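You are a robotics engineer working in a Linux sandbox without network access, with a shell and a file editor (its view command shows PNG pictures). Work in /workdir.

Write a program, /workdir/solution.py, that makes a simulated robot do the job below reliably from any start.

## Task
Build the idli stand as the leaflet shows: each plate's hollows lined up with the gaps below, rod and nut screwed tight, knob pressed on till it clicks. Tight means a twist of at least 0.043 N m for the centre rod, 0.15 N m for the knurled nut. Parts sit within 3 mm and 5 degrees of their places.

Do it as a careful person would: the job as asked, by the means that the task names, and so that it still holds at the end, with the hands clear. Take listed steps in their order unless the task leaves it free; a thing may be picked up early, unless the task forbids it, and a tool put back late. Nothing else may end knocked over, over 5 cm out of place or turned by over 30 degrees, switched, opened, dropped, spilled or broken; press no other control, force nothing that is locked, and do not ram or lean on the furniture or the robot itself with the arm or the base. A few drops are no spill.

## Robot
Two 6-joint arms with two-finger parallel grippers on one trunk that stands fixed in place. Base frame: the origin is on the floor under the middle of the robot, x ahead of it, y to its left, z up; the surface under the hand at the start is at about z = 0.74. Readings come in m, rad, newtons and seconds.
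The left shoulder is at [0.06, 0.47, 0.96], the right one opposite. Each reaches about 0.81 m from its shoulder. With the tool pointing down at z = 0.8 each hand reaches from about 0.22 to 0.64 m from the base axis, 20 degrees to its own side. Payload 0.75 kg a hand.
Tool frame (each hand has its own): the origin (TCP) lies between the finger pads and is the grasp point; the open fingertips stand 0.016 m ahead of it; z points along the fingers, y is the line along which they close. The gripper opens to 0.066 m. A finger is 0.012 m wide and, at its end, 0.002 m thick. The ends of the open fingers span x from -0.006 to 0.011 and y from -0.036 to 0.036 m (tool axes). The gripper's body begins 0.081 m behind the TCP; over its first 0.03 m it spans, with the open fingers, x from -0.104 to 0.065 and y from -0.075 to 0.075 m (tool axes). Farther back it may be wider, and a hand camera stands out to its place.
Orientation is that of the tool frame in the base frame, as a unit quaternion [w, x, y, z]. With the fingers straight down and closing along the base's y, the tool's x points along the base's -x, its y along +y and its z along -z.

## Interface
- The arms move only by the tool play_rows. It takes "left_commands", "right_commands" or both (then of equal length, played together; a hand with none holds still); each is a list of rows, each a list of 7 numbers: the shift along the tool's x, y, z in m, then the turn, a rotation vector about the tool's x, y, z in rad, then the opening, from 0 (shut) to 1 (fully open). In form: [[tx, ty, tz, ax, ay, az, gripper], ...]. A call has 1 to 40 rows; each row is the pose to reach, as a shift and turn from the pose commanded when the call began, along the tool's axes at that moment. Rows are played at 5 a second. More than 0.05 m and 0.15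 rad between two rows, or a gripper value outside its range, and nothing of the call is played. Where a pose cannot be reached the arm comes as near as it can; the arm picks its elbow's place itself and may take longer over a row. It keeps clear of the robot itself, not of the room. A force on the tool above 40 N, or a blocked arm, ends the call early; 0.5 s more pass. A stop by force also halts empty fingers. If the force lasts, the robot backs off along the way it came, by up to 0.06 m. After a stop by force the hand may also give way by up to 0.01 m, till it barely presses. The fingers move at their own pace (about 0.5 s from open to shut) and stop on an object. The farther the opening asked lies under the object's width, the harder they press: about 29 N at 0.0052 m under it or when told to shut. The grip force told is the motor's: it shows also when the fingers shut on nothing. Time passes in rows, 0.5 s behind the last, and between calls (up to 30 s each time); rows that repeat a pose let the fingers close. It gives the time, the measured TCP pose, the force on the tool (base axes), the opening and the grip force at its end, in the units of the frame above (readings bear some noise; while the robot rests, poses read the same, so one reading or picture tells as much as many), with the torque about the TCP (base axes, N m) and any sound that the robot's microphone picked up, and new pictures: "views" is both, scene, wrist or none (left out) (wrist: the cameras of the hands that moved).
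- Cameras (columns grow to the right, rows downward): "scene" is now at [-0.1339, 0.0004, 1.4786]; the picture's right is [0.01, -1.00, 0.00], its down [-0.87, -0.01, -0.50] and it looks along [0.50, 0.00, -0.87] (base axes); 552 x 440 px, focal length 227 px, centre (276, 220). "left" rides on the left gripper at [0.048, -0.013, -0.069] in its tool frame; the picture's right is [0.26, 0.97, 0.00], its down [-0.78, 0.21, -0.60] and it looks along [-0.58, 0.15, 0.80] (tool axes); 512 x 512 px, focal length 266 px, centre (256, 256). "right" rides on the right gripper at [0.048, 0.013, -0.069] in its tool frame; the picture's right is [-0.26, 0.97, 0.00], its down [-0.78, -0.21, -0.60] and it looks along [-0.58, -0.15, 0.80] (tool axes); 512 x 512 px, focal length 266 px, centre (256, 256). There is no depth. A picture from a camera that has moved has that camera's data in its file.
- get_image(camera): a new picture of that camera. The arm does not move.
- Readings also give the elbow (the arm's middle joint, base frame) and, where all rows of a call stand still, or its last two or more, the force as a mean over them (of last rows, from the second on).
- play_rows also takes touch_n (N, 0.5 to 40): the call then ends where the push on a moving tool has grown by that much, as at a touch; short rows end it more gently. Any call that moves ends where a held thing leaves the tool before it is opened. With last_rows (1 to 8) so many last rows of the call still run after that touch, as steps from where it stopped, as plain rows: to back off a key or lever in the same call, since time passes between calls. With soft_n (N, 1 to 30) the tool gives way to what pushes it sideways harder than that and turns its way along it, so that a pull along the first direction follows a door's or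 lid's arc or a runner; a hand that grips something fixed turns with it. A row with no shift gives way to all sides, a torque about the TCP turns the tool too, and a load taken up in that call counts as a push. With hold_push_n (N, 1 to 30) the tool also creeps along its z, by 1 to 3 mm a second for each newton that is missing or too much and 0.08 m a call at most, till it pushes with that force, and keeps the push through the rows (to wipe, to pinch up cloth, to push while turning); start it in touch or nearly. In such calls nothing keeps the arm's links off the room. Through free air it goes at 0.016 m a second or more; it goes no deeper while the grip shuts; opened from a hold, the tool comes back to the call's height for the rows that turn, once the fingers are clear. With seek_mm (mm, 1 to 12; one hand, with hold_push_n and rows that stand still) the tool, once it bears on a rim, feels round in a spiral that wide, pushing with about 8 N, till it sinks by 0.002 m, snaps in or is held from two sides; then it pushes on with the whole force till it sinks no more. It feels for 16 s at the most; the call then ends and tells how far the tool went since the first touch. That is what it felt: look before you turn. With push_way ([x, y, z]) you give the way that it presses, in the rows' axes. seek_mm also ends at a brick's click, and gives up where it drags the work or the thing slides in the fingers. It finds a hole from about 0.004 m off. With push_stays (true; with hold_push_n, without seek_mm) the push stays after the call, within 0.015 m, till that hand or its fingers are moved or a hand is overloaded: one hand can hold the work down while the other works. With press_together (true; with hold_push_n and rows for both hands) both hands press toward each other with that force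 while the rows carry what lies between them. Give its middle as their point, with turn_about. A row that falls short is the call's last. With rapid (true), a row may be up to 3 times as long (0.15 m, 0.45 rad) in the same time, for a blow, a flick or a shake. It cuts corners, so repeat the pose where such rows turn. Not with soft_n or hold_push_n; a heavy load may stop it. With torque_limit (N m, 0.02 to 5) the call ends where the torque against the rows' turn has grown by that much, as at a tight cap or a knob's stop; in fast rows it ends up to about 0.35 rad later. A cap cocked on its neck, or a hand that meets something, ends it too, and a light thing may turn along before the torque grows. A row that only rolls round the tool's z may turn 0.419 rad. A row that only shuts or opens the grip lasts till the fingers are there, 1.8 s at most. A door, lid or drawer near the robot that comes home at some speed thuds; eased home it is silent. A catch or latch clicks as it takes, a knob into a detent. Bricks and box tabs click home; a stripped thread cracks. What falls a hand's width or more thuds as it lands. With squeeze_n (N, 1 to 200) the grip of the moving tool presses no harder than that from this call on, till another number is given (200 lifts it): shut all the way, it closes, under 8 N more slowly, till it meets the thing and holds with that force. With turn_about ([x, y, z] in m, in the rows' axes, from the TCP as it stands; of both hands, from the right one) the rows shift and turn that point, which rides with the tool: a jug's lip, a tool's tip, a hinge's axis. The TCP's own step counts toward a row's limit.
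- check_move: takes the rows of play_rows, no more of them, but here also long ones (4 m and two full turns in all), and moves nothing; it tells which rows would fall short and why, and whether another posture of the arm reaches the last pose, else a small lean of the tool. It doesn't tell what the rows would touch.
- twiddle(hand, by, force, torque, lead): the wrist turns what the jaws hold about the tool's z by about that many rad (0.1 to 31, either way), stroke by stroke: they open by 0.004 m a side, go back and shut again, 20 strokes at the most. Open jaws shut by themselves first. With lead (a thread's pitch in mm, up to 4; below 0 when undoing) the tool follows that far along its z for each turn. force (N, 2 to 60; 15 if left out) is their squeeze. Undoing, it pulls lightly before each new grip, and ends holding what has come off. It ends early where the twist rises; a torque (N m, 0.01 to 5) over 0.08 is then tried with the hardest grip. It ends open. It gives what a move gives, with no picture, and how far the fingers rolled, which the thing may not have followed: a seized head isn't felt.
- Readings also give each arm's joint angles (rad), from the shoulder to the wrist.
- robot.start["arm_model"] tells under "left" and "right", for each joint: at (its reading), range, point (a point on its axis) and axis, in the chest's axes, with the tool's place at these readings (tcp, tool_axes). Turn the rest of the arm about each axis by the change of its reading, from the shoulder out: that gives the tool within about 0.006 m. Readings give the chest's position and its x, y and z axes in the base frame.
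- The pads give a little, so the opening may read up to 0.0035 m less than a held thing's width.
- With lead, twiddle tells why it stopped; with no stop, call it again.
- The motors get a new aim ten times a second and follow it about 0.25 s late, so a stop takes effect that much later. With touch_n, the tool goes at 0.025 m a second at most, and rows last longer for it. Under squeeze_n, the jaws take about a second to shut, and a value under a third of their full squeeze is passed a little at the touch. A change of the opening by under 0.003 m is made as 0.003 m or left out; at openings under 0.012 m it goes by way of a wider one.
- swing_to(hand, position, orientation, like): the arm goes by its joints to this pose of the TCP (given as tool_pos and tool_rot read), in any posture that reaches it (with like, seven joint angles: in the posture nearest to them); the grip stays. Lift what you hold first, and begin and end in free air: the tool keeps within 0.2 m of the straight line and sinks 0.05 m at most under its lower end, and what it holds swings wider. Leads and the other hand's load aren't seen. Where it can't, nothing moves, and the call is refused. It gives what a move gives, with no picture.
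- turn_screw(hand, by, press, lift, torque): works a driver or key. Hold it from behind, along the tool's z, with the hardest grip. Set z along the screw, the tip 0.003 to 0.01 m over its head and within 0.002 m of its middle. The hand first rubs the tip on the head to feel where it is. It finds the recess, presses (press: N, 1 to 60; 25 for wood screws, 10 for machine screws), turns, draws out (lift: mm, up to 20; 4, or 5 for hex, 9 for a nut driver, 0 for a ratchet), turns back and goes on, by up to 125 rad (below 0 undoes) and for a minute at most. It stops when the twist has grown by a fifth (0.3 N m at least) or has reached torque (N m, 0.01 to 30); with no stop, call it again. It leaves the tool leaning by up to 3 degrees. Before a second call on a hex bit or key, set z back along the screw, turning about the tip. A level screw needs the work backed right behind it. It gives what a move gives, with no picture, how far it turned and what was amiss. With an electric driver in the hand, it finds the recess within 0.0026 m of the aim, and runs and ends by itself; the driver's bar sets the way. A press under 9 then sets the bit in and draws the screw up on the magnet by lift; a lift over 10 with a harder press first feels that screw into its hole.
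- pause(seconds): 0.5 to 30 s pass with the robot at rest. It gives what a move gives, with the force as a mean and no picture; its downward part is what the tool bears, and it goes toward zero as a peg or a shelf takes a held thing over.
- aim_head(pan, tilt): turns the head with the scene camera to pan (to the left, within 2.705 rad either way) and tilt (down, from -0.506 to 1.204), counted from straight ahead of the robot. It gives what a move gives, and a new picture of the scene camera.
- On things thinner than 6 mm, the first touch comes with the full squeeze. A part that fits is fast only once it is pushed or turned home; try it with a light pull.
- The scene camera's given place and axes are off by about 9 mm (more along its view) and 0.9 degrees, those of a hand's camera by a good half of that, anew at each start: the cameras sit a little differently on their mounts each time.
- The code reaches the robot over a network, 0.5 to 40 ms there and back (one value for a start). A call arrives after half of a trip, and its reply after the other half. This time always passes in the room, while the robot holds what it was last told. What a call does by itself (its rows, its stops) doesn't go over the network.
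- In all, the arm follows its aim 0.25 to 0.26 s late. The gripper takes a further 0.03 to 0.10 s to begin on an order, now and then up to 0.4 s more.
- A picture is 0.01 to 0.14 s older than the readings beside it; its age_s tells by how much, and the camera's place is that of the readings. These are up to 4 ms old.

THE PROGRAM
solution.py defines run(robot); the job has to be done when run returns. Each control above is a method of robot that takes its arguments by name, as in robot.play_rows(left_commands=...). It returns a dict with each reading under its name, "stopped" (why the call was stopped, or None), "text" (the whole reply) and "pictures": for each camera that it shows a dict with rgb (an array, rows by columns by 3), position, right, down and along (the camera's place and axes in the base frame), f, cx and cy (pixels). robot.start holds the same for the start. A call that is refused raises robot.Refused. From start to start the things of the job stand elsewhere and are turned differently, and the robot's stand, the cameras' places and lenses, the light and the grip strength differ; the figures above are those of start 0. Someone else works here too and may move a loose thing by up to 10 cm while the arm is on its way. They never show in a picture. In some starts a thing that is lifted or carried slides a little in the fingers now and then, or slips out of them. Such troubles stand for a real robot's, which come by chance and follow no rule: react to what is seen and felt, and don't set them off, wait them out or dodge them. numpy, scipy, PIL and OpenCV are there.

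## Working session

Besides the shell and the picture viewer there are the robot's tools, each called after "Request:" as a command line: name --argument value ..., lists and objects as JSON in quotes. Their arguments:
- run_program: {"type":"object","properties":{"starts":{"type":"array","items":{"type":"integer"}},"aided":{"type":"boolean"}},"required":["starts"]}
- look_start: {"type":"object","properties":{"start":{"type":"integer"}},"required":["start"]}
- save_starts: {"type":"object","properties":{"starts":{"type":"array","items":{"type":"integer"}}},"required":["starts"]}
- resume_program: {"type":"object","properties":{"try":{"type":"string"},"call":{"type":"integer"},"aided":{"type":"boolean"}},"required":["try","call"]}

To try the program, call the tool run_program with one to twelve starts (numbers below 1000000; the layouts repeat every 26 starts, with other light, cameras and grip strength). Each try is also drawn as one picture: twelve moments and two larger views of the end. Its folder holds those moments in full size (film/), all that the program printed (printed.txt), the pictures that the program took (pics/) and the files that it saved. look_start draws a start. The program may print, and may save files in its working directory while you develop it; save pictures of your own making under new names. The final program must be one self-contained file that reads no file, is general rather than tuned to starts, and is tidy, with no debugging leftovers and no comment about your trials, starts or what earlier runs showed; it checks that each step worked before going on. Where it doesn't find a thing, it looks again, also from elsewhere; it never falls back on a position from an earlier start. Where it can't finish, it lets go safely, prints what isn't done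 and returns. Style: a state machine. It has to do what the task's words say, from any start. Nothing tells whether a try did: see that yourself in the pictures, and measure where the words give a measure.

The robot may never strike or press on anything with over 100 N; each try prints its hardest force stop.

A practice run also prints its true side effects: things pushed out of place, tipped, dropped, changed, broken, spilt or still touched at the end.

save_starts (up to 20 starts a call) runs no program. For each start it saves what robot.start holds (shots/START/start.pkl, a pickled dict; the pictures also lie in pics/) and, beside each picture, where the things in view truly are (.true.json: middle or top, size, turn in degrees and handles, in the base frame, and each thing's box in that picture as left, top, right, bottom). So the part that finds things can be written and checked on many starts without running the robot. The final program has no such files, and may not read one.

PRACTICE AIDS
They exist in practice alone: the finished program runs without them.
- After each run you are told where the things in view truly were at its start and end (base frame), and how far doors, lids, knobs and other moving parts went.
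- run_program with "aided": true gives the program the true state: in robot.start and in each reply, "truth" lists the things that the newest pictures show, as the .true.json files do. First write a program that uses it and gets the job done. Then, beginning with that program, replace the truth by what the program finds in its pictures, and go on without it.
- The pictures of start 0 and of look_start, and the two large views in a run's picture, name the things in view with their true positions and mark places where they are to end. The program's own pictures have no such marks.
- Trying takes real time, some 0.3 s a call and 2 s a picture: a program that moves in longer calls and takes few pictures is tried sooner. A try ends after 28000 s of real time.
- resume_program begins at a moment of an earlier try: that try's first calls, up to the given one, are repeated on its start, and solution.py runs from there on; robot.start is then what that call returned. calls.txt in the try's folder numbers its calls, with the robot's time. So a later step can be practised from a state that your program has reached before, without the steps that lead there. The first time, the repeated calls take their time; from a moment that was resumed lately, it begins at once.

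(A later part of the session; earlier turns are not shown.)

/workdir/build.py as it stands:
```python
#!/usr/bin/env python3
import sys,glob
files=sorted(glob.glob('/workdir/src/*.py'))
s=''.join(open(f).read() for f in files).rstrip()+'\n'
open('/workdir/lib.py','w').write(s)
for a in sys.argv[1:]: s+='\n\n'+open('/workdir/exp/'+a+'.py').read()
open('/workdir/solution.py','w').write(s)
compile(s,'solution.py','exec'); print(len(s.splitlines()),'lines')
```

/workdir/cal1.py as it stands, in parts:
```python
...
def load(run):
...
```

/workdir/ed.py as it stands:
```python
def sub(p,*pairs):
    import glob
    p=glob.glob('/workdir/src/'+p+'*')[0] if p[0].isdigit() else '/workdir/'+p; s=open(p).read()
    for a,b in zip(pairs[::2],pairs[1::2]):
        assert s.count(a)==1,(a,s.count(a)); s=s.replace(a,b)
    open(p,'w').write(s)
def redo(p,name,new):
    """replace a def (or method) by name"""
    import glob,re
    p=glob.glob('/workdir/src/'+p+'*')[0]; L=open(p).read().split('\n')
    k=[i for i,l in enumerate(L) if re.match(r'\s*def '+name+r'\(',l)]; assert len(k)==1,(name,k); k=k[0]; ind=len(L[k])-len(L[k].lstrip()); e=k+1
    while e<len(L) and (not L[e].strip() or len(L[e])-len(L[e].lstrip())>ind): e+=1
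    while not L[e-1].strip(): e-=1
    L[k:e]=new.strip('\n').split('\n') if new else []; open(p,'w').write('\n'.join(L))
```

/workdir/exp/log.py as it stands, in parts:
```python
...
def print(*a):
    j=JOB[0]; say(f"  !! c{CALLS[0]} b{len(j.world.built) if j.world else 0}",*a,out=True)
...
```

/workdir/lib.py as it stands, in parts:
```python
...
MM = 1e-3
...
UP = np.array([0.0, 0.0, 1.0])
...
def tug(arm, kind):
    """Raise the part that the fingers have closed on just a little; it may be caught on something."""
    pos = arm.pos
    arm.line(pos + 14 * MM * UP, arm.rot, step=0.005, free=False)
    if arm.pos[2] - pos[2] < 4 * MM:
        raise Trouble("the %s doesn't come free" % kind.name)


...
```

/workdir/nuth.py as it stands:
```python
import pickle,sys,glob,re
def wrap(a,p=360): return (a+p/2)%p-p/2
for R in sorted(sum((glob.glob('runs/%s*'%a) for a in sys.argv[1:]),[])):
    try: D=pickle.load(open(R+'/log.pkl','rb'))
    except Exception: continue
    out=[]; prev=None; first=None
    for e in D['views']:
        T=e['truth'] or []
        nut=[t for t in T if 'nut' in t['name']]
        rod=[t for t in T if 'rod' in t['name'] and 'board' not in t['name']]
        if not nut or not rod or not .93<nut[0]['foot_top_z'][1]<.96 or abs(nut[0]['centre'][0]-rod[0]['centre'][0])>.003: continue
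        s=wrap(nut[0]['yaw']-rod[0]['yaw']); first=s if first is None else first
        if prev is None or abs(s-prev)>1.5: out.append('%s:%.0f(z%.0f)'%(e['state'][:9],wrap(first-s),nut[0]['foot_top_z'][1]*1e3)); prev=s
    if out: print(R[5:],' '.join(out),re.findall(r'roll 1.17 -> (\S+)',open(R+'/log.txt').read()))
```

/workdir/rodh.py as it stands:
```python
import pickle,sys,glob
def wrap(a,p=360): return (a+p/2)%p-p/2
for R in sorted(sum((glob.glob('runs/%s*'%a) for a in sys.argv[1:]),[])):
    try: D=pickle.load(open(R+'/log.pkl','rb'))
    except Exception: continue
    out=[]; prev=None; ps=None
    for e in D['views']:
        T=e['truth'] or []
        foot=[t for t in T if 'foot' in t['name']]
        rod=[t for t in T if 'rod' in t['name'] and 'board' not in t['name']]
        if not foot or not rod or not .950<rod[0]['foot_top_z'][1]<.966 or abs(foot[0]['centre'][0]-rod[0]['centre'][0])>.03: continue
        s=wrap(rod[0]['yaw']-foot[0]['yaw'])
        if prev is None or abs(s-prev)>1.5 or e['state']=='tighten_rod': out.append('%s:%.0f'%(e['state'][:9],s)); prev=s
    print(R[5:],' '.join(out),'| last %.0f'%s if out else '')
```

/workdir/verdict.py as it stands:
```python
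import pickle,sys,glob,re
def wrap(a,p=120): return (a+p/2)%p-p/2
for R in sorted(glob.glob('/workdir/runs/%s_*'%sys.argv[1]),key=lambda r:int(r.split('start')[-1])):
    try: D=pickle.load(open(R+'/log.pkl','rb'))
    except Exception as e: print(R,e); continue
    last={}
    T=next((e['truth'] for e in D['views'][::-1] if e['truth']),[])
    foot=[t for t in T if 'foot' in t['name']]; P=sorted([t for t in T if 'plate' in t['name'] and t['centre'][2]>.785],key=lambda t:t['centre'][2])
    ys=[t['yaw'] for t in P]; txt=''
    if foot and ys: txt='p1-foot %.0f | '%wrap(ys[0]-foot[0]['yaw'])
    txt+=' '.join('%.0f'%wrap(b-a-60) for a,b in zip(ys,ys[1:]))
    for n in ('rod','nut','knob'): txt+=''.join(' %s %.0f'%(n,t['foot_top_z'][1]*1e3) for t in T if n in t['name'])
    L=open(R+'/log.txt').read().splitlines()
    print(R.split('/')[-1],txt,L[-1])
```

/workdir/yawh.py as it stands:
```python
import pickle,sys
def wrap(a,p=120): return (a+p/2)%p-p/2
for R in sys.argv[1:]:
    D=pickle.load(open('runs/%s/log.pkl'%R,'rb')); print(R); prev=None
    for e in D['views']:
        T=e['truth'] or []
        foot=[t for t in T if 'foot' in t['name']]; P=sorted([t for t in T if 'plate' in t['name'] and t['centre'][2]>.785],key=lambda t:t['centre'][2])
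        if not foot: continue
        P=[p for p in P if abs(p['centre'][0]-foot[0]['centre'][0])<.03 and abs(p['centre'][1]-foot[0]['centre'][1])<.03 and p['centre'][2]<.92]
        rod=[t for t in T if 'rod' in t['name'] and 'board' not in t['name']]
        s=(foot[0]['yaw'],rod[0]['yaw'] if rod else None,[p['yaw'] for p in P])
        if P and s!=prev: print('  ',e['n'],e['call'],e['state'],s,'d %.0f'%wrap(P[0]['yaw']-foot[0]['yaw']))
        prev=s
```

```bash
cd /workdir && python3 - <<'E'
from ed import *
sub('50','pos + 14 * MM * UP, arm.rot, step=0.005','pos + 20 * MM * UP, arm.rot, step=0.007','arm.pos[2] - pos[2] < 4 * MM:\n        raise','arm.pos[2] - pos[2] < 5 * MM:\n        raise')
E
./build.py log; grep -h '!!' runs/04[56]_*/log.txt | sed 's/.*b[0-9]* //' | cut -c1-90 | sort | uniq -c | sort -rn
```

```text
2232 lines
     14 CHOOSE: no washer is to be seen
      9 CHOOSE: there is no way to bring the sleeve
      8 is to be seen
      7 not put on
      7 SET_DOWN: there is no way to place the washer
      7 PLANT_ROD: the stand is not where it was
      3 PICK: the sleeve is not where it was
      3 PICK: the left arm was stopped: stopped in row 2 (left hand): the force on the tool passed
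      2 THREAD: the sleeve doesn't sit where it belongs
      2 THREAD: the plate doesn't sit where it belongs
      2 PICK: the left arm was stopped: stopped in row 1 (left hand): the force on the tool passed
      2 ALIGN: the stand is not where it was
      1 is not where it was
      1 THREAD: there is no way to place the sleeve
      1 THREAD: the washer is not in the fingers
      1 THREAD: the washer doesn't go over the tip
      1 THREAD: the sleeve doesn't go over the tip
      1 THREAD: the nut doesn't go over the tip
      1 THREAD: the left arm was stopped: stopped in row 6 (left hand): the held thing left the to
      1 SET_DOWN: the right arm was stopped: stopped in row 4 (right hand): the held thing left th
      1 SET_DOWN: the left arm was stopped: stopped in row 3 (left hand): the held thing left the 
      1 SCREW: the rod is not in the fingers
      1 PLANT_ROD: the left arm was stopped: stopped in row 2 (left hand): the force on the tool p
      1 PICK: the plate is not where it was
      1 PICK: the left arm was stopped: stopped in row 6 (left hand): the held thing left the tool
      1 PICK: the left arm was stopped: stopped in row 6 (left hand): the force on the tool passed
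      1 CHOOSE: no nut is to be seen
      1 ALIGN: the right arm was stopped: stopped in row 3 (right hand): the held thing left the t
```

Request:
run_program --starts '[44,74,75,50,51,47,29,26,54,30,58,63]' --aided true

```text
start 44: the program ran to its end; ended at 1721 s after 884 calls; force stops 0; side effects: none; picture: runs/056_start44/film.png
truly, at the start (base frame, m): three-legged stand foot middle [0.353, 0.032, 0.766], turned 78.0 degrees; idli plate middle [0.531, 0.4, 0.764], turned -80.0 degrees; spacer sleeve middle [0.265, 0.302, 0.747], turned 55.0 degrees; idli plate middle [0.335, 0.442, 0.764], turned 15.0 degrees; spacer sleeve middle [0.398, 0.171, 0.759], turned 5.0 degrees; idli plate middle [0.547, 0.144, 0.764], turned 86.0 degrees; spacer sleeve middle [0.531, -0.092, 0.759], turned -110.0 degrees; idli plate middle [0.617, -0.248, 0.762], turned -111.0 degrees; spacer sleeve middle [0.444, 0.064, 0.759], turned 17.0 degrees; idli plate middle [0.358, -0.335, 0.764], turned -48.0 degrees; spacer sleeve middle [0.261, 0.028, 0.747], turned 170.0 degrees; wide washer middle [0.445, -0.085, 0.763], turned -90.0 degrees; centre rod middle [0.345, 0.175, 0.845], turned -90.0 degrees; knurled nut middle [0.607, -0.019, 0.758], turned -53.0 degrees; black lifting knob middle [0.366, -0.133, 0.765], turned 130.0 degrees; green work board middle [0.445, 0.05, 0.755], turned -90.0 degrees
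truly, at the end (base frame, m): idli plate middle [0.325, 0.049, 0.819], turned 26.0 degrees; idli plate middle [0.325, 0.049, 0.903], turned 85.0 degrees; idli plate middle [0.325, 0.049, 0.791], turned 86.0 degrees; idli plate middle [0.325, 0.05, 0.847], turned -34.0 degrees; idli plate middle [0.325, 0.05, 0.875], turned 25.0 degrees; knurled nut middle [0.325, 0.049, 0.938], turned -99.0 degrees; black lifting knob middle [0.325, 0.049, 0.96], turned -153.0 degrees
  !! c627 b11 THREAD: there is no way to place the sleeve
END built 15 calls 884 pics 101 clock 1721 cpu 326 mem 218

start 74: the program ran to its end; ended at 1786 s after 911 calls; force stops 0; side effects: none; picture: runs/056_start74/film.png
truly, at the start (base frame, m): three-legged stand foot middle [0.572, 0.016, 0.766], turned 100.0 degrees; idli plate middle [0.631, 0.4, 0.764], turned -80.0 degrees; spacer sleeve middle [0.377, 0.21, 0.759], turned 22.0 degrees; idli plate middle [0.439, 0.473, 0.763], turned -168.0 degrees; spacer sleeve middle [0.459, 0.101, 0.759], turned -149.0 degrees; idli plate middle [0.62, 0.225, 0.764], turned -50.0 degrees; spacer sleeve middle [0.399, 0.018, 0.759], turned 94.0 degrees; idli plate middle [0.71, -0.355, 0.762], turned 129.0 degrees; spacer sleeve middle [0.527, -0.16, 0.759], turned -83.0 degrees; idli plate middle [0.423, -0.35, 0.764], turned -123.0 degrees; spacer sleeve middle [0.479, -0.122, 0.759], turned 156.0 degrees; wide washer middle [0.545, -0.085, 0.763], turned -90.0 degrees; centre rod middle [0.445, 0.175, 0.845], turned -90.0 degrees; knurled nut middle [0.364, -0.091, 0.749], turned -57.0 degrees; black lifting knob middle [0.573, -0.155, 0.765], turned -69.0 degrees; green work board middle [0.545, 0.05, 0.755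], turned -90.0 degrees
truly, at the end (base frame, m): idli plate middle [0.425, 0.125, 0.819], turned 27.0 degrees; idli plate middle [0.425, 0.125, 0.847], turned -33.0 degrees; idli plate middle [0.424, 0.125, 0.791], turned 88.0 degrees; idli plate middle [0.424, 0.125, 0.875], turned 147.0 degrees; idli plate middle [0.425, 0.125, 0.903], turned -153.0 degrees; knurled nut middle [0.424, 0.125, 0.938], turned -123.0 degrees; black lifting knob middle [0.424, 0.125, 0.96], turned -83.0 degrees
  !! c483 b8 PICK: the plate is not where it was
END built 15 calls 911 pics 112 clock 1786 cpu 302 mem 220

start 75: the program ran to its end; ended at 365 s after 144 calls; force stops 0; side effects: idli spacer0 on the floor; picture: runs/056_start75/film.png
truly, at the start (base frame, m): three-legged stand foot middle [0.361, -0.074, 0.766], turned 87.0 degrees; idli plate middle [0.575, 0.313, 0.764], turned -80.0 degrees; spacer sleeve middle [0.3, 0.191, 0.748], turned 89.0 degrees; idli plate middle [0.403, 0.307, 0.764], turned -15.0 degrees; spacer sleeve middle [0.4, 0.047, 0.759], turned -171.0 degrees; idli plate middle [0.521, 0.118, 0.764], turned -177.0 degrees; spacer sleeve middle [0.422, -0.214, 0.759], turned -103.0 degrees; idli plate middle [0.665, -0.38, 0.761], turned 180.0 degrees; spacer sleeve middle [0.463, -0.067, 0.759], turned -63.0 degrees; idli plate middle [0.37, -0.396, 0.764], turned -142.0 degrees; spacer sleeve middle [0.423, -0.166, 0.759], turned 87.0 degrees; wide washer middle [0.491, -0.173, 0.763], turned -90.0 degrees; centre rod middle [0.39, 0.087, 0.845], turned -90.0 degrees; knurled nut middle [0.528, 0.003, 0.758], turned 129.0 degrees; black lifting knob middle [0.553, -0.12, 0.765], turned 57.0 degrees; green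 work board middle [0.49, -0.038, 0.755], turned -90.0 degrees
truly, at the end (base frame, m): three-legged stand foot middle [0.383, -0.078, 0.766], turned 89.0 degrees; idli plate middle [0.575, 0.313, 0.764], turned -80.0 degrees; idli plate middle [0.403, 0.307, 0.764], turned -15.0 degrees; spacer sleeve middle [0.4, 0.047, 0.759], turned -171.0 degrees; idli plate middle [0.521, 0.118, 0.764], turned -177.0 degrees; spacer sleeve middle [0.422, -0.214, 0.759], turned -103.0 degrees; idli plate middle [0.665, -0.38, 0.761], turned -180.0 degrees; spacer sleeve middle [0.493, -0.317, 0.759], turned -96.0 degrees; idli plate middle [0.37, -0.396, 0.764], turned -142.0 degrees; wide washer middle [0.491, -0.173, 0.763], turned -90.0 degrees; centre rod middle [0.339, 0.159, 0.763], turned -161.0 degrees; knurled nut middle [0.528, 0.003, 0.758], turned 129.0 degrees; black lifting knob middle [0.573, -0.048, 0.765], turned 61.0 degrees
  !! c130 b1 PLANT_ROD: a pose is out of reach
  !! c131 b1 PLANT_ROD: a pose is out of reach
  !! c132 b1 PLANT_ROD: a pose is out of reach
  !! c132 b1 PLANT_ROD: a pose is out of reach
  !! c132 b1 PLANT_ROD: a pose is out of reach
  !! c132 b1 PLANT_ROD: a pose is out of reach
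  !! c132 b1 PLANT_ROD: a pose is out of reach
  !! c132 b1 PLANT_ROD: a pose is out of reach
  !! c132 b1 Not done: rod not put on, plate not put on, sleeve not put on, plate not put on, sleeve not put on, plate not put on, sleeve not put on, plate not put on, sleeve not put on, plate not put on, sleeve not put on, washer not put on, nut not put on, knob not put on
END built 1 calls 144 pics 38 clock 365 cpu 104 mem 216

start 50: the program ran to its end; ended at 1704 s after 879 calls; force stops 0; side effects: none; picture: runs/056_start50/film.png
truly, at the start (base frame, m): three-legged stand foot middle [0.414, 0.002, 0.766], turned -93.0 degrees; idli plate middle [0.532, 0.366, 0.764], turned -80.0 degrees; spacer sleeve middle [0.552, 0.027, 0.759], turned 58.0 degrees; idli plate middle [0.36, 0.361, 0.764], turned -15.0 degrees; spacer sleeve middle [0.316, -0.035, 0.759], turned 107.0 degrees; idli plate middle [0.521, 0.191, 0.764], turned -50.0 degrees; spacer sleeve middle [0.286, 0.118, 0.759], turned 34.0 degrees; idli plate middle [0.621, -0.313, 0.761], turned 56.0 degrees; spacer sleeve middle [0.526, -0.156, 0.759], turned -110.0 degrees; idli plate middle [0.391, -0.398, 0.762], turned -169.0 degrees; spacer sleeve middle [0.257, -0.07, 0.748], turned -91.0 degrees; wide washer middle [0.445, -0.119, 0.763], turned -90.0 degrees; centre rod middle [0.346, 0.141, 0.845], turned -90.0 degrees; knurled nut middle [0.329, -0.136, 0.758], turned -148.0 degrees; black lifting knob middle [0.585, -0.074, 0.765], turned 163.0 degrees; green work board middle [0.445, 0.016, 0.755], turned -90.0 degrees
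truly, at the end (base frame, m): three-legged stand foot middle [0.373, 0.101, 0.766], turned -81.0 degrees; idli plate middle [0.386, 0.102, 0.819], turned -142.0 degrees; idli plate middle [0.386, 0.103, 0.875], turned 98.0 degrees; idli plate middle [0.386, 0.102, 0.791], turned 40.0 degrees; idli plate middle [0.386, 0.103, 0.847], turned 38.0 degrees; idli plate middle [0.386, 0.103, 0.903], turned -82.0 degrees; knurled nut middle [0.386, 0.103, 0.938], turned -155.0 degrees; black lifting knob middle [0.386, 0.103, 0.96], turned 146.0 degrees
END built 15 calls 879 pics 99 clock 1704 cpu 314 mem 214

start 51: the program ran to its end; ended at 1714 s after 874 calls; force stops 0; side effects: none; picture: runs/056_start51/film.png
truly, at the start (base frame, m): three-legged stand foot middle [0.455, -0.065, 0.766], turned -87.0 degrees; idli plate middle [0.522, 0.363, 0.764], turned -72.0 degrees; spacer sleeve middle [0.266, 0.07, 0.747], turned -123.0 degrees; idli plate middle [0.334, 0.326, 0.764], turned 82.0 degrees; spacer sleeve middle [0.552, -0.121, 0.759], turned 17.0 degrees; idli plate middle [0.52, 0.125, 0.764], turned -50.0 degrees; spacer sleeve middle [0.554, -0.012, 0.759], turned -129.0 degrees; idli plate middle [0.572, -0.476, 0.762], turned -66.0 degrees; spacer sleeve middle [0.314, -0.074, 0.759], turned -60.0 degrees; idli plate middle [0.359, -0.395, 0.764], turned -65.0 degrees; spacer sleeve middle [0.318, 0.027, 0.759], turned 169.0 degrees; wide washer middle [0.445, -0.185, 0.763], turned -90.0 degrees; centre rod middle [0.345, 0.075, 0.845], turned -90.0 degrees; knurled nut middle [0.358, -0.013, 0.758], turned -74.0 degrees; black lifting knob middle [0.605, -0.244, 0.765], turned 128.0 degrees; green work board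 middle [0.445, -0.05, 0.755], turned -90.0 degrees
truly, at the end (base frame, m): idli plate middle [0.331, -0.143, 0.791], turned 91.0 degrees; spacer sleeve middle [0.331, -0.143, 0.922], turned -2.0 degrees; idli plate middle [0.331, -0.143, 0.903], turned -150.0 degrees; idli plate middle [0.33, -0.143, 0.847], turned -28.0 degrees; idli plate middle [0.331, -0.142, 0.819], turned 152.0 degrees; idli plate middle [0.33, -0.143, 0.875], turned 31.0 degrees; centre rod middle [0.331, -0.142, 0.865], turned -103.0 degrees; knurled nut middle [0.331, -0.142, 0.938], turned 3.0 degrees; black lifting knob middle [0.331, -0.142, 0.96], turned -178.0 degrees
END built 15 calls 874 pics 100 clock 1714 cpu 326 mem 216

start 47: the program ran to its end; ended at 1798 s after 905 calls; force stops 0; side effects: none; picture: runs/056_start47/film.png
truly, at the start (base frame, m): three-legged stand foot middle [0.522, 0.1, 0.766], turned -90.0 degrees; idli plate middle [0.581, 0.45, 0.764], turned -80.0 degrees; spacer sleeve middle [0.419, 0.03, 0.759], turned 44.0 degrees; idli plate middle [0.409, 0.445, 0.764], turned -15.0 degrees; idli plate middle [0.57, 0.275, 0.764], turned -50.0 degrees; spacer sleeve middle [0.568, 0.001, 0.759], turned -97.0 degrees; idli plate middle [0.606, -0.309, 0.764], turned 25.0 degrees; spacer sleeve middle [0.361, 0.02, 0.759], turned -151.0 degrees; idli plate middle [0.395, -0.262, 0.764], turned -94.0 degrees; spacer sleeve middle [0.448, -0.145, 0.759], turned 36.0 degrees; wide washer middle [0.495, -0.035, 0.763], turned -90.0 degrees; centre rod middle [0.395, 0.225, 0.845], turned -90.0 degrees; knurled nut middle [0.383, 0.089, 0.758], turned 17.0 degrees; black lifting knob middle [0.407, 0.175, 0.765], turned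 -69.0 degrees; green work board middle [0.495, 0.1, 0.755], turned -90.0 degrees
truly, at the end (base frame, m): idli plate middle [0.371, 0.161, 0.819], turned 26.0 degrees; idli plate middle [0.371, 0.16, 0.875], turned 145.0 degrees; idli plate middle [0.371, 0.16, 0.791], turned 87.0 degrees; idli plate middle [0.371, 0.161, 0.847], turned -34.0 degrees; idli plate middle [0.371, 0.161, 0.903], turned -153.0 degrees; knurled nut middle [0.371, 0.16, 0.938], turned -85.0 degrees; black lifting knob middle [0.371, 0.16, 0.96], turned -42.0 degrees
  !! c241 b2 PICK: the plate is not where it was
END built 15 calls 905 pics 115 clock 1798 cpu 338 mem 218

start 29: the program ran to its end; ended at 1738 s after 894 calls; force stops 0; side effects: none; picture: runs/056_start29/film.png
truly, at the start (base frame, m): three-legged stand foot middle [0.523, -0.106, 0.766], turned -89.0 degrees; idli plate middle [0.577, 0.244, 0.764], turned -79.0 degrees; spacer sleeve middle [0.315, 0.003, 0.747], turned -153.0 degrees; idli plate middle [0.373, 0.301, 0.763], turned 113.0 degrees; spacer sleeve middle [0.342, -0.101, 0.759], turned 6.0 degrees; idli plate middle [0.568, 0.069, 0.764], turned -49.0 degrees; spacer sleeve middle [0.676, -0.113, 0.748], turned 91.0 degrees; idli plate middle [0.63, -0.521, 0.762], turned -62.0 degrees; spacer sleeve middle [0.369, -0.339, 0.759], turned 80.0 degrees; idli plate middle [0.401, -0.546, 0.761], turned -86.0 degrees; spacer sleeve middle [0.404, -0.427, 0.759], turned -87.0 degrees; wide washer middle [0.497, -0.242, 0.763], turned -89.0 degrees; centre rod middle [0.394, 0.017, 0.845], turned -89.0 degrees; knurled nut middle [0.562, -0.211, 0.758], turned 152.0 degrees; black lifting knob middle [0.379, -0.222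, 0.765], turned -126.0 degrees; green work board middle [0.496, -0.107, 0.755], turned -89.0 degrees
truly, at the end (base frame, m): three-legged stand foot middle [0.423, 0.158, 0.766], turned -155.0 degrees; idli plate middle [0.429, 0.147, 0.819], turned -93.0 degrees; idli plate middle [0.429, 0.147, 0.847], turned 85.0 degrees; idli plate middle [0.429, 0.147, 0.791], turned -35.0 degrees; idli plate middle [0.429, 0.147, 0.875], turned 25.0 degrees; idli plate middle [0.429, 0.147, 0.903], turned -156.0 degrees; knurled nut middle [0.429, 0.147, 0.938], turned -139.0 degrees; black lifting knob middle [0.429, 0.147, 0.96], turned -21.0 degrees
END built 15 calls 894 pics 98 clock 1738 cpu 286 mem 212

start 26: the program ran to its end; ended at 1816 s after 957 calls; force stops 0; side effects: none; picture: runs/056_start26/film.png
truly, at the start (base frame, m): three-legged stand foot middle [0.522, 0.0, 0.766], turned -90.0 degrees; idli plate middle [0.581, 0.35, 0.764], turned -80.0 degrees; spacer sleeve middle [0.439, 0.229, 0.759], turned 120.0 degrees; idli plate middle [0.387, 0.417, 0.762], turned -154.0 degrees; spacer sleeve middle [0.371, 0.175, 0.759], turned -36.0 degrees; idli plate middle [0.582, 0.167, 0.764], turned -172.0 degrees; spacer sleeve middle [0.343, -0.117, 0.759], turned -90.0 degrees; idli plate middle [0.667, -0.344, 0.762], turned -83.0 degrees; spacer sleeve middle [0.315, 0.06, 0.747], turned 15.0 degrees; idli plate middle [0.39, -0.42, 0.762], turned -24.0 degrees; spacer sleeve middle [0.367, -0.012, 0.759], turned -143.0 degrees; wide washer middle [0.495, -0.135, 0.763], turned -90.0 degrees; centre rod middle [0.395, 0.125, 0.845], turned -90.0 degrees; knurled nut middle [0.418, 0.025, 0.758], turned -167.0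 degrees; black lifting knob middle [0.675, -0.134, 0.753], turned -150.0 degrees; green work board middle [0.495, 0.0, 0.755], turned -90.0 degrees
truly, at the end (base frame, m): idli plate middle [0.38, -0.096, 0.791], turned -154.0 degrees; idli plate middle [0.38, -0.096, 0.903], turned -154.0 degrees; spacer sleeve middle [0.38, -0.096, 0.922], turned 34.0 degrees; idli plate middle [0.38, -0.096, 0.819], turned -93.0 degrees; idli plate middle [0.381, -0.096, 0.847], turned -154.0 degrees; idli plate middle [0.381, -0.096, 0.875], turned -94.0 degrees; wide washer middle [0.38, -0.096, 0.931], turned -70.0 degrees; centre rod middle [0.38, -0.096, 0.865], turned -73.0 degrees; knurled nut middle [0.38, -0.096, 0.938], turned -144.0 degrees; black lifting knob middle [0.38, -0.096, 0.96], turned -119.0 degrees
END built 15 calls 957 pics 101 clock 1816 cpu 325 mem 215

start 54: the program ran to its end; ended at 1862 s after 947 calls; force stops 0; side effects: none; picture: runs/056_start54/film.png
truly, at the start (base frame, m): three-legged stand foot middle [0.522, 0.0, 0.766], turned -90.0 degrees; idli plate middle [0.581, 0.35, 0.764], turned -80.0 degrees; spacer sleeve middle [0.307, 0.238, 0.748], turned -90.0 degrees; idli plate middle [0.383, 0.413, 0.764], turned -175.0 degrees; spacer sleeve middle [0.442, -0.088, 0.759], turned -171.0 degrees; idli plate middle [0.57, 0.175, 0.764], turned -50.0 degrees; spacer sleeve middle [0.414, 0.027, 0.759], turned -144.0 degrees; idli plate middle [0.681, -0.32, 0.761], turned -97.0 degrees; spacer sleeve middle [0.651, -0.117, 0.759], turned -116.0 degrees; idli plate middle [0.374, -0.372, 0.764], turned -98.0 degrees; spacer sleeve middle [0.316, -0.177, 0.747], turned -146.0 degrees; wide washer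 middle [0.495, -0.135, 0.763], turned -90.0 degrees; centre rod middle [0.395, 0.125, 0.845], turned -90.0 degrees; knurled nut middle [0.31, -0.001, 0.746], turned 125.0 degrees; black lifting knob middle [0.642, -0.204, 0.765], turned -3.0 degrees; green work board middle [0.495, 0.0, 0.755], turned -90.0 degrees
truly, at the end (base frame, m): three-legged stand foot middle [0.408, 0.073, 0.766], turned -104.0 degrees; idli plate middle [0.421, 0.07, 0.819], turned 76.0 degrees; idli plate middle [0.421, 0.07, 0.875], turned -165.0 degrees; idli plate middle [0.421, 0.07, 0.791], turned -104.0 degrees; idli plate middle [0.421, 0.07, 0.847], turned 17.0 degrees; idli plate middle [0.421, 0.07, 0.903], turned 15.0 degrees; knurled nut middle [0.421, 0.07, 0.938], turned 146.0 degrees; black lifting knob middle [0.421, 0.07, 0.96], turned -10.0 degrees
  !! c346 b4 PICK: the plate is not where it was
END built 15 calls 947 pics 118 clock 1862 cpu 327 mem 217

start 30: the program ran to its end; ended at 1949 s after 939 calls; force stops 0; side effects: none; picture: runs/056_start30/film.png
truly, at the start (base frame, m): three-legged stand foot middle [0.461, -0.01, 0.766], turned 92.0 degrees; idli plate middle [0.531, 0.35, 0.764], turned -80.0 degrees; spacer sleeve middle [0.328, 0.068, 0.759], turned -39.0 degrees; idli plate middle [0.339, 0.422, 0.762], turned -88.0 degrees; spacer sleeve middle [0.377, -0.085, 0.759], turned 107.0 degrees; idli plate middle [0.52, 0.175, 0.764], turned -50.0 degrees; spacer sleeve middle [0.261, -0.208, 0.747], turned -180.0 degrees; idli plate middle [0.58, -0.413, 0.764], turned 127.0 degrees; spacer sleeve middle [0.308, -0.171, 0.759], turned -11.0 degrees; idli plate middle [0.334, -0.368, 0.764], turned 23.0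 degrees; spacer sleeve middle [0.337, -0.072, 0.759], turned 147.0 degrees; wide washer middle [0.445, -0.135, 0.763], turned -90.0 degrees; centre rod middle [0.345, 0.125, 0.845], turned -90.0 degrees; knurled nut middle [0.402, -0.15, 0.758], turned 87.0 degrees; black lifting knob middle [0.566, -0.071, 0.765], turned -50.0 degrees; green work board middle [0.445, 0.0, 0.755], turned -90.0 degrees
truly, at the end (base frame, m): idli plate middle [0.357, 0.063, 0.819], turned 57.0 degrees; idli plate middle [0.357, 0.064, 0.903], turned 119.0 degrees; idli plate middle [0.357, 0.063, 0.791], turned 1.0 degrees; idli plate middle [0.358, 0.064, 0.847], turned -121.0 degrees; idli plate middle [0.358, 0.064, 0.875], turned 179.0 degrees; knurled nut middle [0.357, 0.064, 0.938], turned -58.0 degrees; black lifting knob middle [0.357, 0.064, 0.96], turned -66.0 degrees
  !! c470 b7 PICK: the sleeve is not where it was
END built 15 calls 939 pics 119 clock 1949 cpu 348 mem 216

start 58: the program ran to its end; ended at 1960 s after 951 calls; force stops 0; side effects: none; picture: runs/056_start58/film.png
truly, at the start (base frame, m): three-legged stand foot middle [0.484, -0.063, 0.766], turned -103.0 degrees; idli plate middle [0.541, 0.364, 0.764], turned 84.0 degrees; spacer sleeve middle [0.39, 0.115, 0.759], turned 3.0 degrees; idli plate middle [0.343, 0.357, 0.764], turned 170.0 degrees; spacer sleeve middle [0.288, -0.116, 0.759], turned -154.0 degrees; idli plate middle [0.52, 0.136, 0.764], turned -49.0 degrees; spacer sleeve middle [0.364, 0.161, 0.759], turned 130.0 degrees; idli plate middle [0.609, -0.401, 0.763], turned -15.0 degrees; spacer sleeve middle [0.629, -0.24, 0.747], turned 52.0 degrees; idli plate middle [0.334, -0.365, 0.764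], turned -24.0 degrees; spacer sleeve middle [0.342, -0.121, 0.759], turned -25.0 degrees; wide washer middle [0.449, -0.175, 0.763], turned -89.0 degrees; centre rod middle [0.346, 0.083, 0.845], turned -89.0 degrees; knurled nut middle [0.319, -0.056, 0.758], turned 66.0 degrees; black lifting knob middle [0.665, -0.11, 0.753], turned -57.0 degrees; green work board middle [0.447, -0.04, 0.755], turned -89.0 degrees
truly, at the end (base frame, m): idli plate middle [0.329, 0.02, 0.819], turned 29.0 degrees; idli plate middle [0.329, 0.02, 0.903], turned -151.0 degrees; idli plate middle [0.329, 0.02, 0.791], turned 89.0 degrees; idli plate middle [0.329, 0.02, 0.847], turned -151.0 degrees; idli plate middle [0.329, 0.02, 0.875], turned 149.0 degrees; knurled nut middle [0.329, 0.02, 0.938], turned 85.0 degrees; black lifting knob middle [0.329, 0.02, 0.96], turned 68.0 degrees
END built 15 calls 951 pics 110 clock 1960 cpu 378 mem 219

start 63: the program ran to its end; ended at 1788 s after 919 calls; force stops 0; side effects: none; picture: runs/056_start63/film.png
truly, at the start (base frame, m): three-legged stand foot middle [0.459, 0.022, 0.766], turned 93.0 degrees; idli plate middle [0.531, 0.4, 0.764], turned -80.0 degrees; spacer sleeve middle [0.321, 0.042, 0.759], turned -32.0 degrees; idli plate middle [0.359, 0.395, 0.764], turned -15.0 degrees; spacer sleeve middle [0.366, -0.018, 0.759], turned -119.0 degrees; idli plate middle [0.515, 0.198, 0.764], turned 75.0 degrees; spacer sleeve middle [0.253, -0.152, 0.748], turned -95.0 degrees; idli plate middle [0.626, -0.309, 0.76], turned -6.0 degrees; spacer sleeve middle [0.402, -0.192, 0.759], turned 149.0 degrees; idli plate middle [0.389, -0.36, 0.763], turned -86.0 degrees; spacer sleeve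 middle [0.501, -0.218, 0.759], turned 19.0 degrees; wide washer middle [0.445, -0.085, 0.763], turned -90.0 degrees; centre rod middle [0.345, 0.175, 0.845], turned -90.0 degrees; knurled nut middle [0.624, -0.184, 0.752], turned 72.0 degrees; black lifting knob middle [0.393, -0.149, 0.765], turned 98.0 degrees; green work board middle [0.445, 0.05, 0.755], turned -90.0 degrees
truly, at the end (base frame, m): idli plate middle [0.326, 0.117, 0.819], turned -95.0 degrees; idli plate middle [0.327, 0.118, 0.903], turned 85.0 degrees; idli plate middle [0.326, 0.117, 0.791], turned 86.0 degrees; idli plate middle [0.326, 0.118, 0.847], turned -35.0 degrees; idli plate middle [0.327, 0.118, 0.875], turned -95.0 degrees; knurled nut middle [0.326, 0.117, 0.938], turned 145.0 degrees; black lifting knob middle [0.326, 0.117, 0.96], turned 6.0 degrees
END built 15 calls 919 pics 100 clock 1788 cpu 305 mem 217
```

```bash
cd /workdir
python3 verdict.py 056; python3 rodh.py 056; python3 nuth.py 056; grep -n "" runs/056_start75/log.txt | sed -n '36,200p' | grep -v "pic \|found" | cut -c1-160 | head -70
```

```text
056_start26 p1-foot -1 | 1 -1 0 0 rod 957 nut 944 knob 975 END built 15 calls 957 pics 101 clock 1816 cpu 325 mem 215
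056_start29 p1-foot 0 | 2 -2 0 -1 rod 957 nut 944 knob 975 END built 15 calls 894 pics 98 clock 1738 cpu 286 mem 212
056_start30 p1-foot 1 | -4 2 0 0 rod 957 nut 944 knob 975 END built 15 calls 939 pics 119 clock 1949 cpu 348 mem 216
056_start44 p1-foot 0 | 0 0 -1 0 rod 957 nut 944 knob 975 END built 15 calls 884 pics 101 clock 1721 cpu 326 mem 218
056_start47 p1-foot 0 | -1 0 -1 2 rod 957 nut 944 knob 975 END built 15 calls 905 pics 115 clock 1798 cpu 338 mem 218
056_start50 p1-foot 1 | -2 0 0 0 rod 957 nut 944 knob 975 END built 15 calls 879 pics 99 clock 1704 cpu 314 mem 214
056_start51 p1-foot 0 | 1 0 -1 -1 rod 957 nut 944 knob 975 END built 15 calls 874 pics 100 clock 1714 cpu 326 mem 216
056_start54 p1-foot 0 | 0 1 -2 0 rod 957 nut 944 knob 975 END built 15 calls 947 pics 118 clock 1862 cpu 327 mem 217
056_start58 p1-foot 0 | 0 0 0 0 rod 957 nut 944 knob 975 END built 15 calls 951 pics 110 clock 1960 cpu 378 mem 219
056_start63 p1-foot 0 | -1 0 0 0 rod 957 nut 944 knob 975 END built 15 calls 919 pics 100 clock 1788 cpu 305 mem 217
056_start74 p1-foot 0 | -1 0 0 0 rod 957 nut 944 knob 975 END built 15 calls 911 pics 112 clock 1786 cpu 302 mem 220
056_start75  rod 938 nut 764 knob 779 END built 1 calls 144 pics 38 clock 365 cpu 104 mem 216
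056_start26 screw:-40 tighten_r:-24 inspect:-40 | last -40
056_start29 screw:69 tighten_r:79 tighten_r:70 | last 71
056_start30 screw:149 tighten_r:165 tighten_r:151 inspect:149 | last 150
056_start44 screw:169 tighten_r:178 inspect:170 | last 170
056_start47 screw:-69 tighten_r:-60 inspect:-70 | last -69
056_start50 screw:-9 tighten_r:-3 inspect:-10 | last -9
056_start51 screw:-75 tighten_r:-66 inspect:-75 | last -74
056_start54 screw:10 tighten_r:20 inspect:10 | last 11
056_start58 screw:68 tighten_r:81 inspect:65 | last 64
056_start63 screw:168 tighten_r:176 inspect:169 | last 169
056_start74 screw:53 tighten_r:63 inspect:53 | last 53
056_start75  
056_start26 inspect:0(z952) inspect:46(z944) ['-1.66', '-2.53']
056_start29 inspect:0(z952) inspect:54(z944) ['-1.69', '-2.55']
056_start30 inspect:0(z952) inspect:49(z944) ['-1.78', '-2.60']
056_start44 inspect:0(z952) inspect:50(z944) ['-1.67', '-2.67']
056_start47 inspect:0(z952) inspect:53(z944) ['-1.86', '-2.14']
056_start50 inspect:0(z952) inspect:60(z944) ['-1.66', '-2.43']
056_start51 inspect:0(z952) inspect:41(z944) ['-1.99', '-2.59']
056_start54 inspect:0(z952) inspect:56(z944) ['-1.58', '-2.61', '-2.61']
056_start58 inspect:0(z952) inspect:45(z944) ['-1.78', '-2.65']
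056_start63 inspect:0(z952) inspect:32(z944) ['-2.13', '-2.65']
056_start74 inspect:0(z952) inspect:44(z944) ['-2.01', '-2.54']
46:211s call 68 CHOOSE built 0
47:    plan right sleeve [460.3 -60.5 759.4] y0 m0.00 pitch 0.13 cost 0.0 aside sleeve [ 494.4 -309.7  759.4] y20 m0.00
48:211s call 68 PICK built 0
50:    saw sleeve [461.  -59.2 759.4] y-0 m0.67  ERR [-2.   7.8] tt0 z[0.752, 0.767]
52:    saw sleeve [460.8 -59.2 759.3] y-0 m0.68  ERR [-2.2  7.8] tt0 z[0.752, 0.767]
53:    settle [-0.3 -1.2  0.8] 0.4deg push -4 F 7
54:    settle [ 0.1 -0.4 -0.9] 0.3deg push 2 F 2
55:    grip 0 z773.4 F[-2.7 -2.7  2.3] Tz0.03 gap14.4 fg32.7
56:    tug z793.9 push -3
57:251s call 81 SET_DOWN built 0
59:    hold [ 3.6 -0.  13.7] by [ 0.1 -0.  -0.1] [ 0.  -0.7  0. ] m0.76  ERR [2.9 8.3] tt0 z[0.796, 0.811]
60:    settle [-0.7 -0.8 -0.9] 0.2deg push 4 F 5
61:    lower z771.4 False [1.9 0.3 1.5] 794:1/-3 777:0/3 774:0/-1 773:2/5 773:4/7
62:    grip 30 z773.1 F[-1.8 -1.  -0.2] Tz0.00 gap30.4 fg0.1
63:265s call 91 CHOOSE built 0
64:    plan right foot [346.4 -67.3 774. ] y0 m0.00 pitch 0.13 cost 0.0 
65:265s call 91 PICK built 0
67:    saw foot [347.3 -67.9 773.9] y118 m0.68  ERR [-0.2  5.4] dy1 tt0 z[0.752, 0.78]
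69:    saw foot [347.1 -67.8 773.7] y118 m0.74  ERR [-0.5  5.5] dy1 tt0 z[0.752, 0.78]
70:    settle [0.3 0.5 2. ] 0.3deg push -0 F 12
71:    settle [ 0.3 -0.   0.3] 0.1deg push 4 F 4
72:    grip 0 z788.6 F[0.1 0.6 5.1] Tz-0.05 gap22.6 fg33.3
73:    tug z806.0 push -7
74:294s call 104 SET_DOWN built 0
76:    hold [ 3.9  0.  14.3] by [-0.   0.  -0.2] [-0.2 -0.6 -1.2] m0.75  ERR [-0.9  6.3] dy1 tt0 z[0.794, 0.823]
77:    settle [-0.7  0.1 -0.9] 0.4deg push 2 F 2
78:    lower z786.7 False [0.4 0.6 1.6] 806:-3/-7 791:-1/-1 789:1/3 788:2/5 788:4/8
79:    grip 38 z788.4 F[ 1.1  1.2 -0.7] Tz0.02 gap38.4 fg0.1
80:305s call 114 INSPECT built 1
82:    stand foot [368.6 -72.  773.9] y0 m0.91  ERR [-0.9  5.7] dy1 tt0 z[0.752, 0.78] mis0.0
83:309s call 117 CHOOSE built 1
84:    plan left rod [384.5  91.7 902. ] y0 m0.00 pitch 0.39 cost 1.2 
85:309s call 117 PICK built 1
87:    stand foot [368.8 -72.5 774. ] y0 m0.92  ERR [-0.7  5.3] dy1 tt0 z[0.752, 0.78] mis0.0
89:    saw rod [385.3  92.6 902. ] y0 m0.60  ERR [-4.7  5.6] tt0 z[0.752, 0.938]
91:    saw rod [385.3  92.5 902. ] y0 m0.60  ERR [-4.7  5.5] tt0 z[0.752, 0.938]
92:    settle [ 0.2 -0.8 -0.1] 0.3deg push 3 F 3
93:    settle [-0.4 -0.4 -0.9] 0.4deg push 4 F 4
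94:    grip 0 z916.1 F[-0.9  0.8  3.9] Tz-0.03 gap6.8 fg32.9
95:    tug z935.0 push -6
96:345s call 130 PLANT_ROD built 1
97:  !! c130 b1 PLANT_ROD: a pose is out of reach
98:345s call 130 RECOVER built 1
99:346s call 131 PLANT_ROD built 1
100:  !! c131 b1 PLANT_ROD: a pose is out of reach
101:346s call 131 RECOVER built 1
102:347s call 132 PLANT_ROD built 1
103:  !! c132 b1 PLANT_ROD: a pose is out of reach
104:347s call 132 RECOVER built 1
105:347s call 132 PLANT_ROD built 1
106:  !! c132 b1 PLANT_ROD: a pose is out of reach
107:347s call 132 RECOVER built 1
108:347s call 132 PLANT_ROD built 1
109:  !! c132 b1 PLANT_ROD: a pose is out of reach
110:347s call 132 RECOVER built 1
111:347s call 132 PLANT_ROD built 1
112:  !! c132 b1 PLANT_ROD: a pose is out of reach
113:347s call 132 RECOVER built 1
114:347s call 132 PLANT_ROD built 1
115:  !! c132 b1 PLANT_ROD: a pose is out of reach
116:347s call 132 RECOVER built 1
117:347s call 132 PLANT_ROD built 1
118:  !! c132 b1 PLANT_ROD: a pose is out of reach
119:347s call 132 FINISH built 1
120:  !! c132 b1 Not done: rod not put on, plate not put on, sleeve not put on, plate not put on, sleeve not put on, plate not put on, sleeve not put on, plate 
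121:    lower z767.0 False [  1.3  -1.8 158.1] 935:-1/-6 956:-1/2 949:-1/2 943:0/2 937:-0/2 931:0/2 926:0/3 925:5/6
122:    grip 23 z926.3 F[ 0.4 -0.8 -0.6] Tz-0.02 gap22.8 fg0.1
123:      >> heard: thud
124:END built 1 calls 144 pics 38 clock 365 cpu 104 mem 216
```

```bash
cd /workdir && python3 yawh.py 056_start30 | cut -c1-120 | head -12; grep "stand plate" runs/056_start30/log.txt | head -8 | cut -c1-120; python3 - <<'E'
import pickle
D=pickle.load(open('/workdir/runs/056_start75/log.pkl','rb')); p=None
for e in D['views']:
    s=[t['centre'] for t in e['truth'] if 'sleeve' in t['name'] and t['centre'][1]>.12]
    if s: print(e['n'],e['state'],s,end='; ')
E
grep -h -B6 -A12 "no way to place" runs/056_start44/log.txt | cut -c1-150; cat runs/056*/log.txt | grep settle | awk '{print $(NF-2), $NF}' | python3 -c "
import sys,numpy as np
a=np.loadtxt(sys.stdin); print(len(a),np.percentile(a,[50,90,99,100],axis=0),(a[:,0]>9).sum(),(a[:,1]>22).sum())"; grep -h -B1 " tug" runs/056*/log.txt | grep -o "z[0-9.]*" | tr -d z | paste - - | awk '{print $2-$1}' | sort -n | head -3
```

```text
056_start30
   41 284 inspect (120.0, -91.0, [1.0]) d 1
   51 376 inspect (120.0, -90.0, [1.0, 57.0]) d 1
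   60 464 inspect (120.0, -90.0, [1.0, 57.0, -120.0]) d 1
   88 598 inspect (120.0, -90.0, [1.0, 57.0, -120.0, 180.0]) d 1
   93 645 inspect (120.0, -90.0, [1.0, 58.0, -120.0, -180.0]) d 1
   97 683 inspect (120.0, -90.0, [1.0, 58.0, -120.0, -180.0, 121.0]) d 1
   102 727 inspect (120.0, -90.0, [1.0, 58.0, -120.0, 180.0, 120.0]) d 1
   112 881 inspect (120.0, -90.0, [1.0, 57.0, -121.0, 179.0, 119.0]) d 1
    stand plate [343.1  64.4 797.4] y91 m0.37  ERR [-10.9   1.4] dy-0 tt0 z[0.779, 0.803] mis-0.9
    stand plate [343.   65.  797.5] y91 m0.48  ERR [-11.   2.] dy-0 tt0 z[0.779, 0.803] mis-0.9
    stand plate [344.2  66.5 797.7] y91 m0.51  ERR [-10.8   1.5] dy-0 tt0 z[0.779, 0.803] mis-0.9
    stand plate [344.1  65.5 797.5] y91 m0.41  ERR [-10.9   0.5] dy-0 tt0 z[0.779, 0.803] mis-0.9
    stand plate [345.3  64.9 825.6] y28 m0.38  ERR [-10.7   0.9] dy1 tt0 z[0.807, 0.831] mis2.5
    stand plate [345.2  65.9 825.6] y28 m0.58  ERR [-10.8   1.9] dy1 tt0 z[0.807, 0.831] mis2.5
    stand plate [344.9  66.1 825.5] y28 m0.40  ERR [-11.1   2.1] dy1 tt0 z[0.807, 0.831] mis2.5
    stand plate [345.6  66.9 853.6] y90 m0.51  ERR [-10.4   1.9] dy-0 tt0 z[0.835, 0.859] mis0.1
0 calibrate [[0.3, 0.191, 0.748]]; 1 calibrate [[0.3, 0.191, 0.748]]; 2 calibrate [[0.3, 0.191, 0.748]]; 3 calibrate [[0.3, 0.191, 0.748]]; 4 calibrate [[0.3, 0.191, 0.748]]; 5 calibrate [[0.3, 0.191, 0.748]]; 6 calibrate [[0.3, 0.191, 0.748]]; 7 calibrate [[0.3, 0.191, 0.748]]; 8 calibrate [[0.3, 0.191, 0.748]]; 9 calibrate [[0.3, 0.191, 0.748]]; 10 calibrate [[0.3, 0.191, 0.748]]; 11 calibrate [[0.3, 0.191, 0.748]]; 12 calibrate [[0.3, 0.191, 0.748]]; 13 calibrate [[0.3, 0.191, 0.748]]; 14 calibrate [[0.3, 0.191, 0.748]]; 15 calibrate [[0.3, 0.191, 0.748]]; 16 survey [[0.3, 0.191, 0.748]]; 17 survey [[0.3, 0.191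, 0.748]]; 18 survey [[0.3, 0.191, 0.748]]; 19 survey [[0.3, 0.191, 0.748]]; 20 survey [[0.3, 0.191, 0.748]]; 21 survey [[0.3, 0.191, 0.748]]; 22 survey [[0.3, 0.191, 0.748]]; 23 survey [[0.3, 0.191, 0.748]]; 24 survey [[0.3, 0.191, 0.748]]; 25 survey [[0.3, 0.191, 0.748]]; 26 survey [[0.3, 0.191, 0.748]]; 27 survey [[0.3, 0.191, 0.748]]; 28 pick [[0.3, 0.191, 0.748]]; 29 pick [[0.3, 0.191, 0.748]]; 30 set_down [[0.3, 0.191, 0.748]]; 31 pick [[0.3, 0.191, 0.748]]; 32 pick [[0.3, 0.191, 0.748]]; 33 set_down [[0.3, 0.191, 0.748]]; 34 inspect [[0.3, 0.191, 0.748]]; 35 pick [[0.3, 0.191, 0.748]]; 36 pick [[0.3, 0.191, 0.748]]; 37 pick [[0.3, 0.191, 0.748]];     saw sleeve [267.1 300.6 747.3] y0 m0.68  ERR [ 2.1 -1.4] tt0 z[0.74, 0.755]
    settle [-1.   0.2 -0.3] 0.3deg push 4 F 4
    settle [0.2 0.3 0.1] 0.2deg push 2 F 2
    grip 0 z758.7 F[-0.8  1.2  3.2] Tz0.08 gap14.9 fg26.7
    tug z778.6 push -7
1259s call 627 THREAD built 11
  !! c627 b11 THREAD: there is no way to place the sleeve
1259s call 627 RECOVER built 11
1260s call 628 SET_DOWN built 11
    pic 78 l
    hold [-0.2 -0.  11.7] by [ 0. -0.  0.] [-0.  -0.3  0. ] m0.86  ERR [ 2.1 -0.6] tt0 z[0.796, 0.811]
    settle [-1.3  0.  -1.6] 0.5deg push 3 F 3
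    lower z768.8 False [0.7 0.  1.9] 779:-0/-7 773:-1/-2 771:1/3 771:2/11
    grip 31 z770.6 F[ 5.1 -3.1 -1.1] Tz-0.02 gap30.9 fg0.0
1273s call 638 CHOOSE built 11
    plan left sleeve [467.7 249.4 759.4] y-30 m0.00 pitch 0.78 cost 4.3 
1273s call 638 PICK built 11
    travel miss [-0.2 -2.1 -6. ]
    pic 79 l
623 [[ 1.    5.  ]
 [ 4.   15.  ]
 [ 5.   18.78]
 [ 9.   22.  ]] 0 0
-935
-933.1
-916.17
```

```bash
cd /workdir && python3 - <<'E'
import glob,re,collections
n=0; lifts=0
for f in sorted(glob.glob('runs/0[345]*_start*/log.txt')):
    L=open(f).read().splitlines(); 
    if not L or 'CALIBRATE' not in L[0]: continue
    k=0; kind=None; n+=1
    for i,l in enumerate(L):
        m=re.match(r'    plan \w+ (\w+)',l)
        if m: kind=m.group(1)
        if re.match(r'\d+s call \d+ (THREAD|SET_DOWN|PLANT_ROD)',l): k+=1; lifts+=1
        if '!!' in l and ('held thing left' in l or 'not in the fingers' in l or ('not where it was' in l and 'PICK' in l) ): print(f[5:-8],'lift',k,kind,re.sub(r'the \w+ arm was stopped: stopped in','',l)[5:90])
print(n,lifts)
E
```

```text
035_start0 lift 3 rod c123 b1 PICK: the rod is not where it was
035_start0 lift 3 rod c179 b1 PICK: the rod is not where it was
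035_start0 lift 3 rod c235 b1 PICK: the rod is not where it was
035_start0 lift 3 rod c291 b1 PICK: the rod is not where it was
035_start0 lift 3 rod c347 b1 PICK: the rod is not where it was
035_start0 lift 3 rod c403 b1 PICK: the rod is not where it was
035_start0 lift 3 rod c459 b1 PICK: the rod is not where it was
035_start1 lift 11 sleeve c503 b5 PICK: the sleeve is not in the fingers
035_start2 lift 7 plate c405 b6 PICK: the plate is not where it was
035_start2 lift 11 plate c644 b10 PICK:  row 6 (right hand): the held thing left the tool; the commanded pose 
035_start4 lift 5 rod c149 b1 PICK: the rod is not where it was
035_start6 lift 6 sleeve c344 b3 PICK: the sleeve is not in the fingers
035_start6 lift 6 washer c405 b3 PICK: the washer is not where it was
035_start6 lift 6 sleeve c480 b3 PICK: the sleeve is not in the fingers
035_start6 lift 6 sleeve c557 b3 PICK: the sleeve is not in the fingers
035_start6 lift 6 sleeve c659 b3 PICK: the sleeve is not in the fingers
035_start7 lift 3 sleeve c238 b3 PICK: the sleeve is not in the fingers
035_start8 lift 1 rod c77 b1 PICK: the rod is not where it was
035_start8 lift 1 rod c133 b1 PICK: the rod is not where it was
035_start8 lift 1 rod c189 b1 PICK: the rod is not where it was
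035_start8 lift 1 rod c245 b1 PICK: the rod is not where it was
035_start8 lift 1 rod c301 b1 PICK: the rod is not where it was
035_start8 lift 1 rod c357 b1 PICK: the rod is not where it was
035_start8 lift 1 rod c413 b1 PICK: the rod is not where it was
038_start0 lift 4 rod c247 b2 SCREW:  row 14 (right hand): the held thing left the tool; the commanded pose
038_start3 lift 1 foot c72 b0 SET_DOWN:  row 7 (right hand): the held thing left the tool; the commanded pos
038_start3 lift 41 plate c1210 b0 PICK:  row 6 (left hand): the held thing left the tool; the commanded pose i
038_start3 lift 82 plate c2354 b0 PICK:  row 5 (left hand): the held thing left the tool; the commanded pose i
038_start3 lift 105 plate c3004 b0 PICK:  row 6 (left hand): the held thing left the tool; the commanded pose i
038_start3 lift 173 plate c4866 b0 PICK:  row 5 (left hand): the held thing left the tool; the commanded pose i
038_start3 lift 235 plate c6596 b0 PICK:  row 6 (left hand): the held thing left the tool; the commanded pose i
038_start6 lift 14 sleeve c664 b11 PICK:  row 5 (right hand): the held thing left the tool; the commanded pose 
038_start6 lift 14 sleeve c711 b11 PICK: the sleeve is not where it was
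045_start16 lift 20 knob c983 b14 PICK: the knob is not where it was
045_start19 lift 0 sleeve c58 b0 PICK: the sleeve is not where it was
045_start19 lift 15 washer c830 b12 THREAD: the washer is not in the fingers
045_start20 lift 12 plate c645 b11 ALIGN:  row 3 (right hand): the held thing left the tool; the commanded pose
046_start1 lift 2 rod c154 b2 SCREW: the rod is not in the fingers
046_start15 lift 3 plate c227 b2 PICK: the plate is not where it was
046_start15 lift 6 plate c377 b4 THREAD:  row 6 (left hand): the held thing left the tool; the commanded pose 
046_start15 lift 12 plate c681 b10 PICK:  row 6 (left hand): the held thing left the tool; the commanded pose i
046_start17 lift 2 foot c89 b0 SET_DOWN:  row 3 (left hand): the held thing left the tool; the commanded pose
046_start20 lift 8 sleeve c482 b7 PICK: the sleeve is not where it was
046_start3 lift 1 foot c66 b0 SET_DOWN:  row 4 (right hand): the held thing left the tool; the commanded pos
046_start3 lift 12 sleeve c1057 b11 PICK: the sleeve is not where it was
056_start30 lift 8 sleeve c470 b7 PICK: the sleeve is not where it was
056_start47 lift 4 plate c241 b2 PICK: the plate is not where it was
056_start54 lift 5 plate c346 b4 PICK: the plate is not where it was
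056_start74 lift 9 plate c483 b8 PICK: the plate is not where it was
49 931
```

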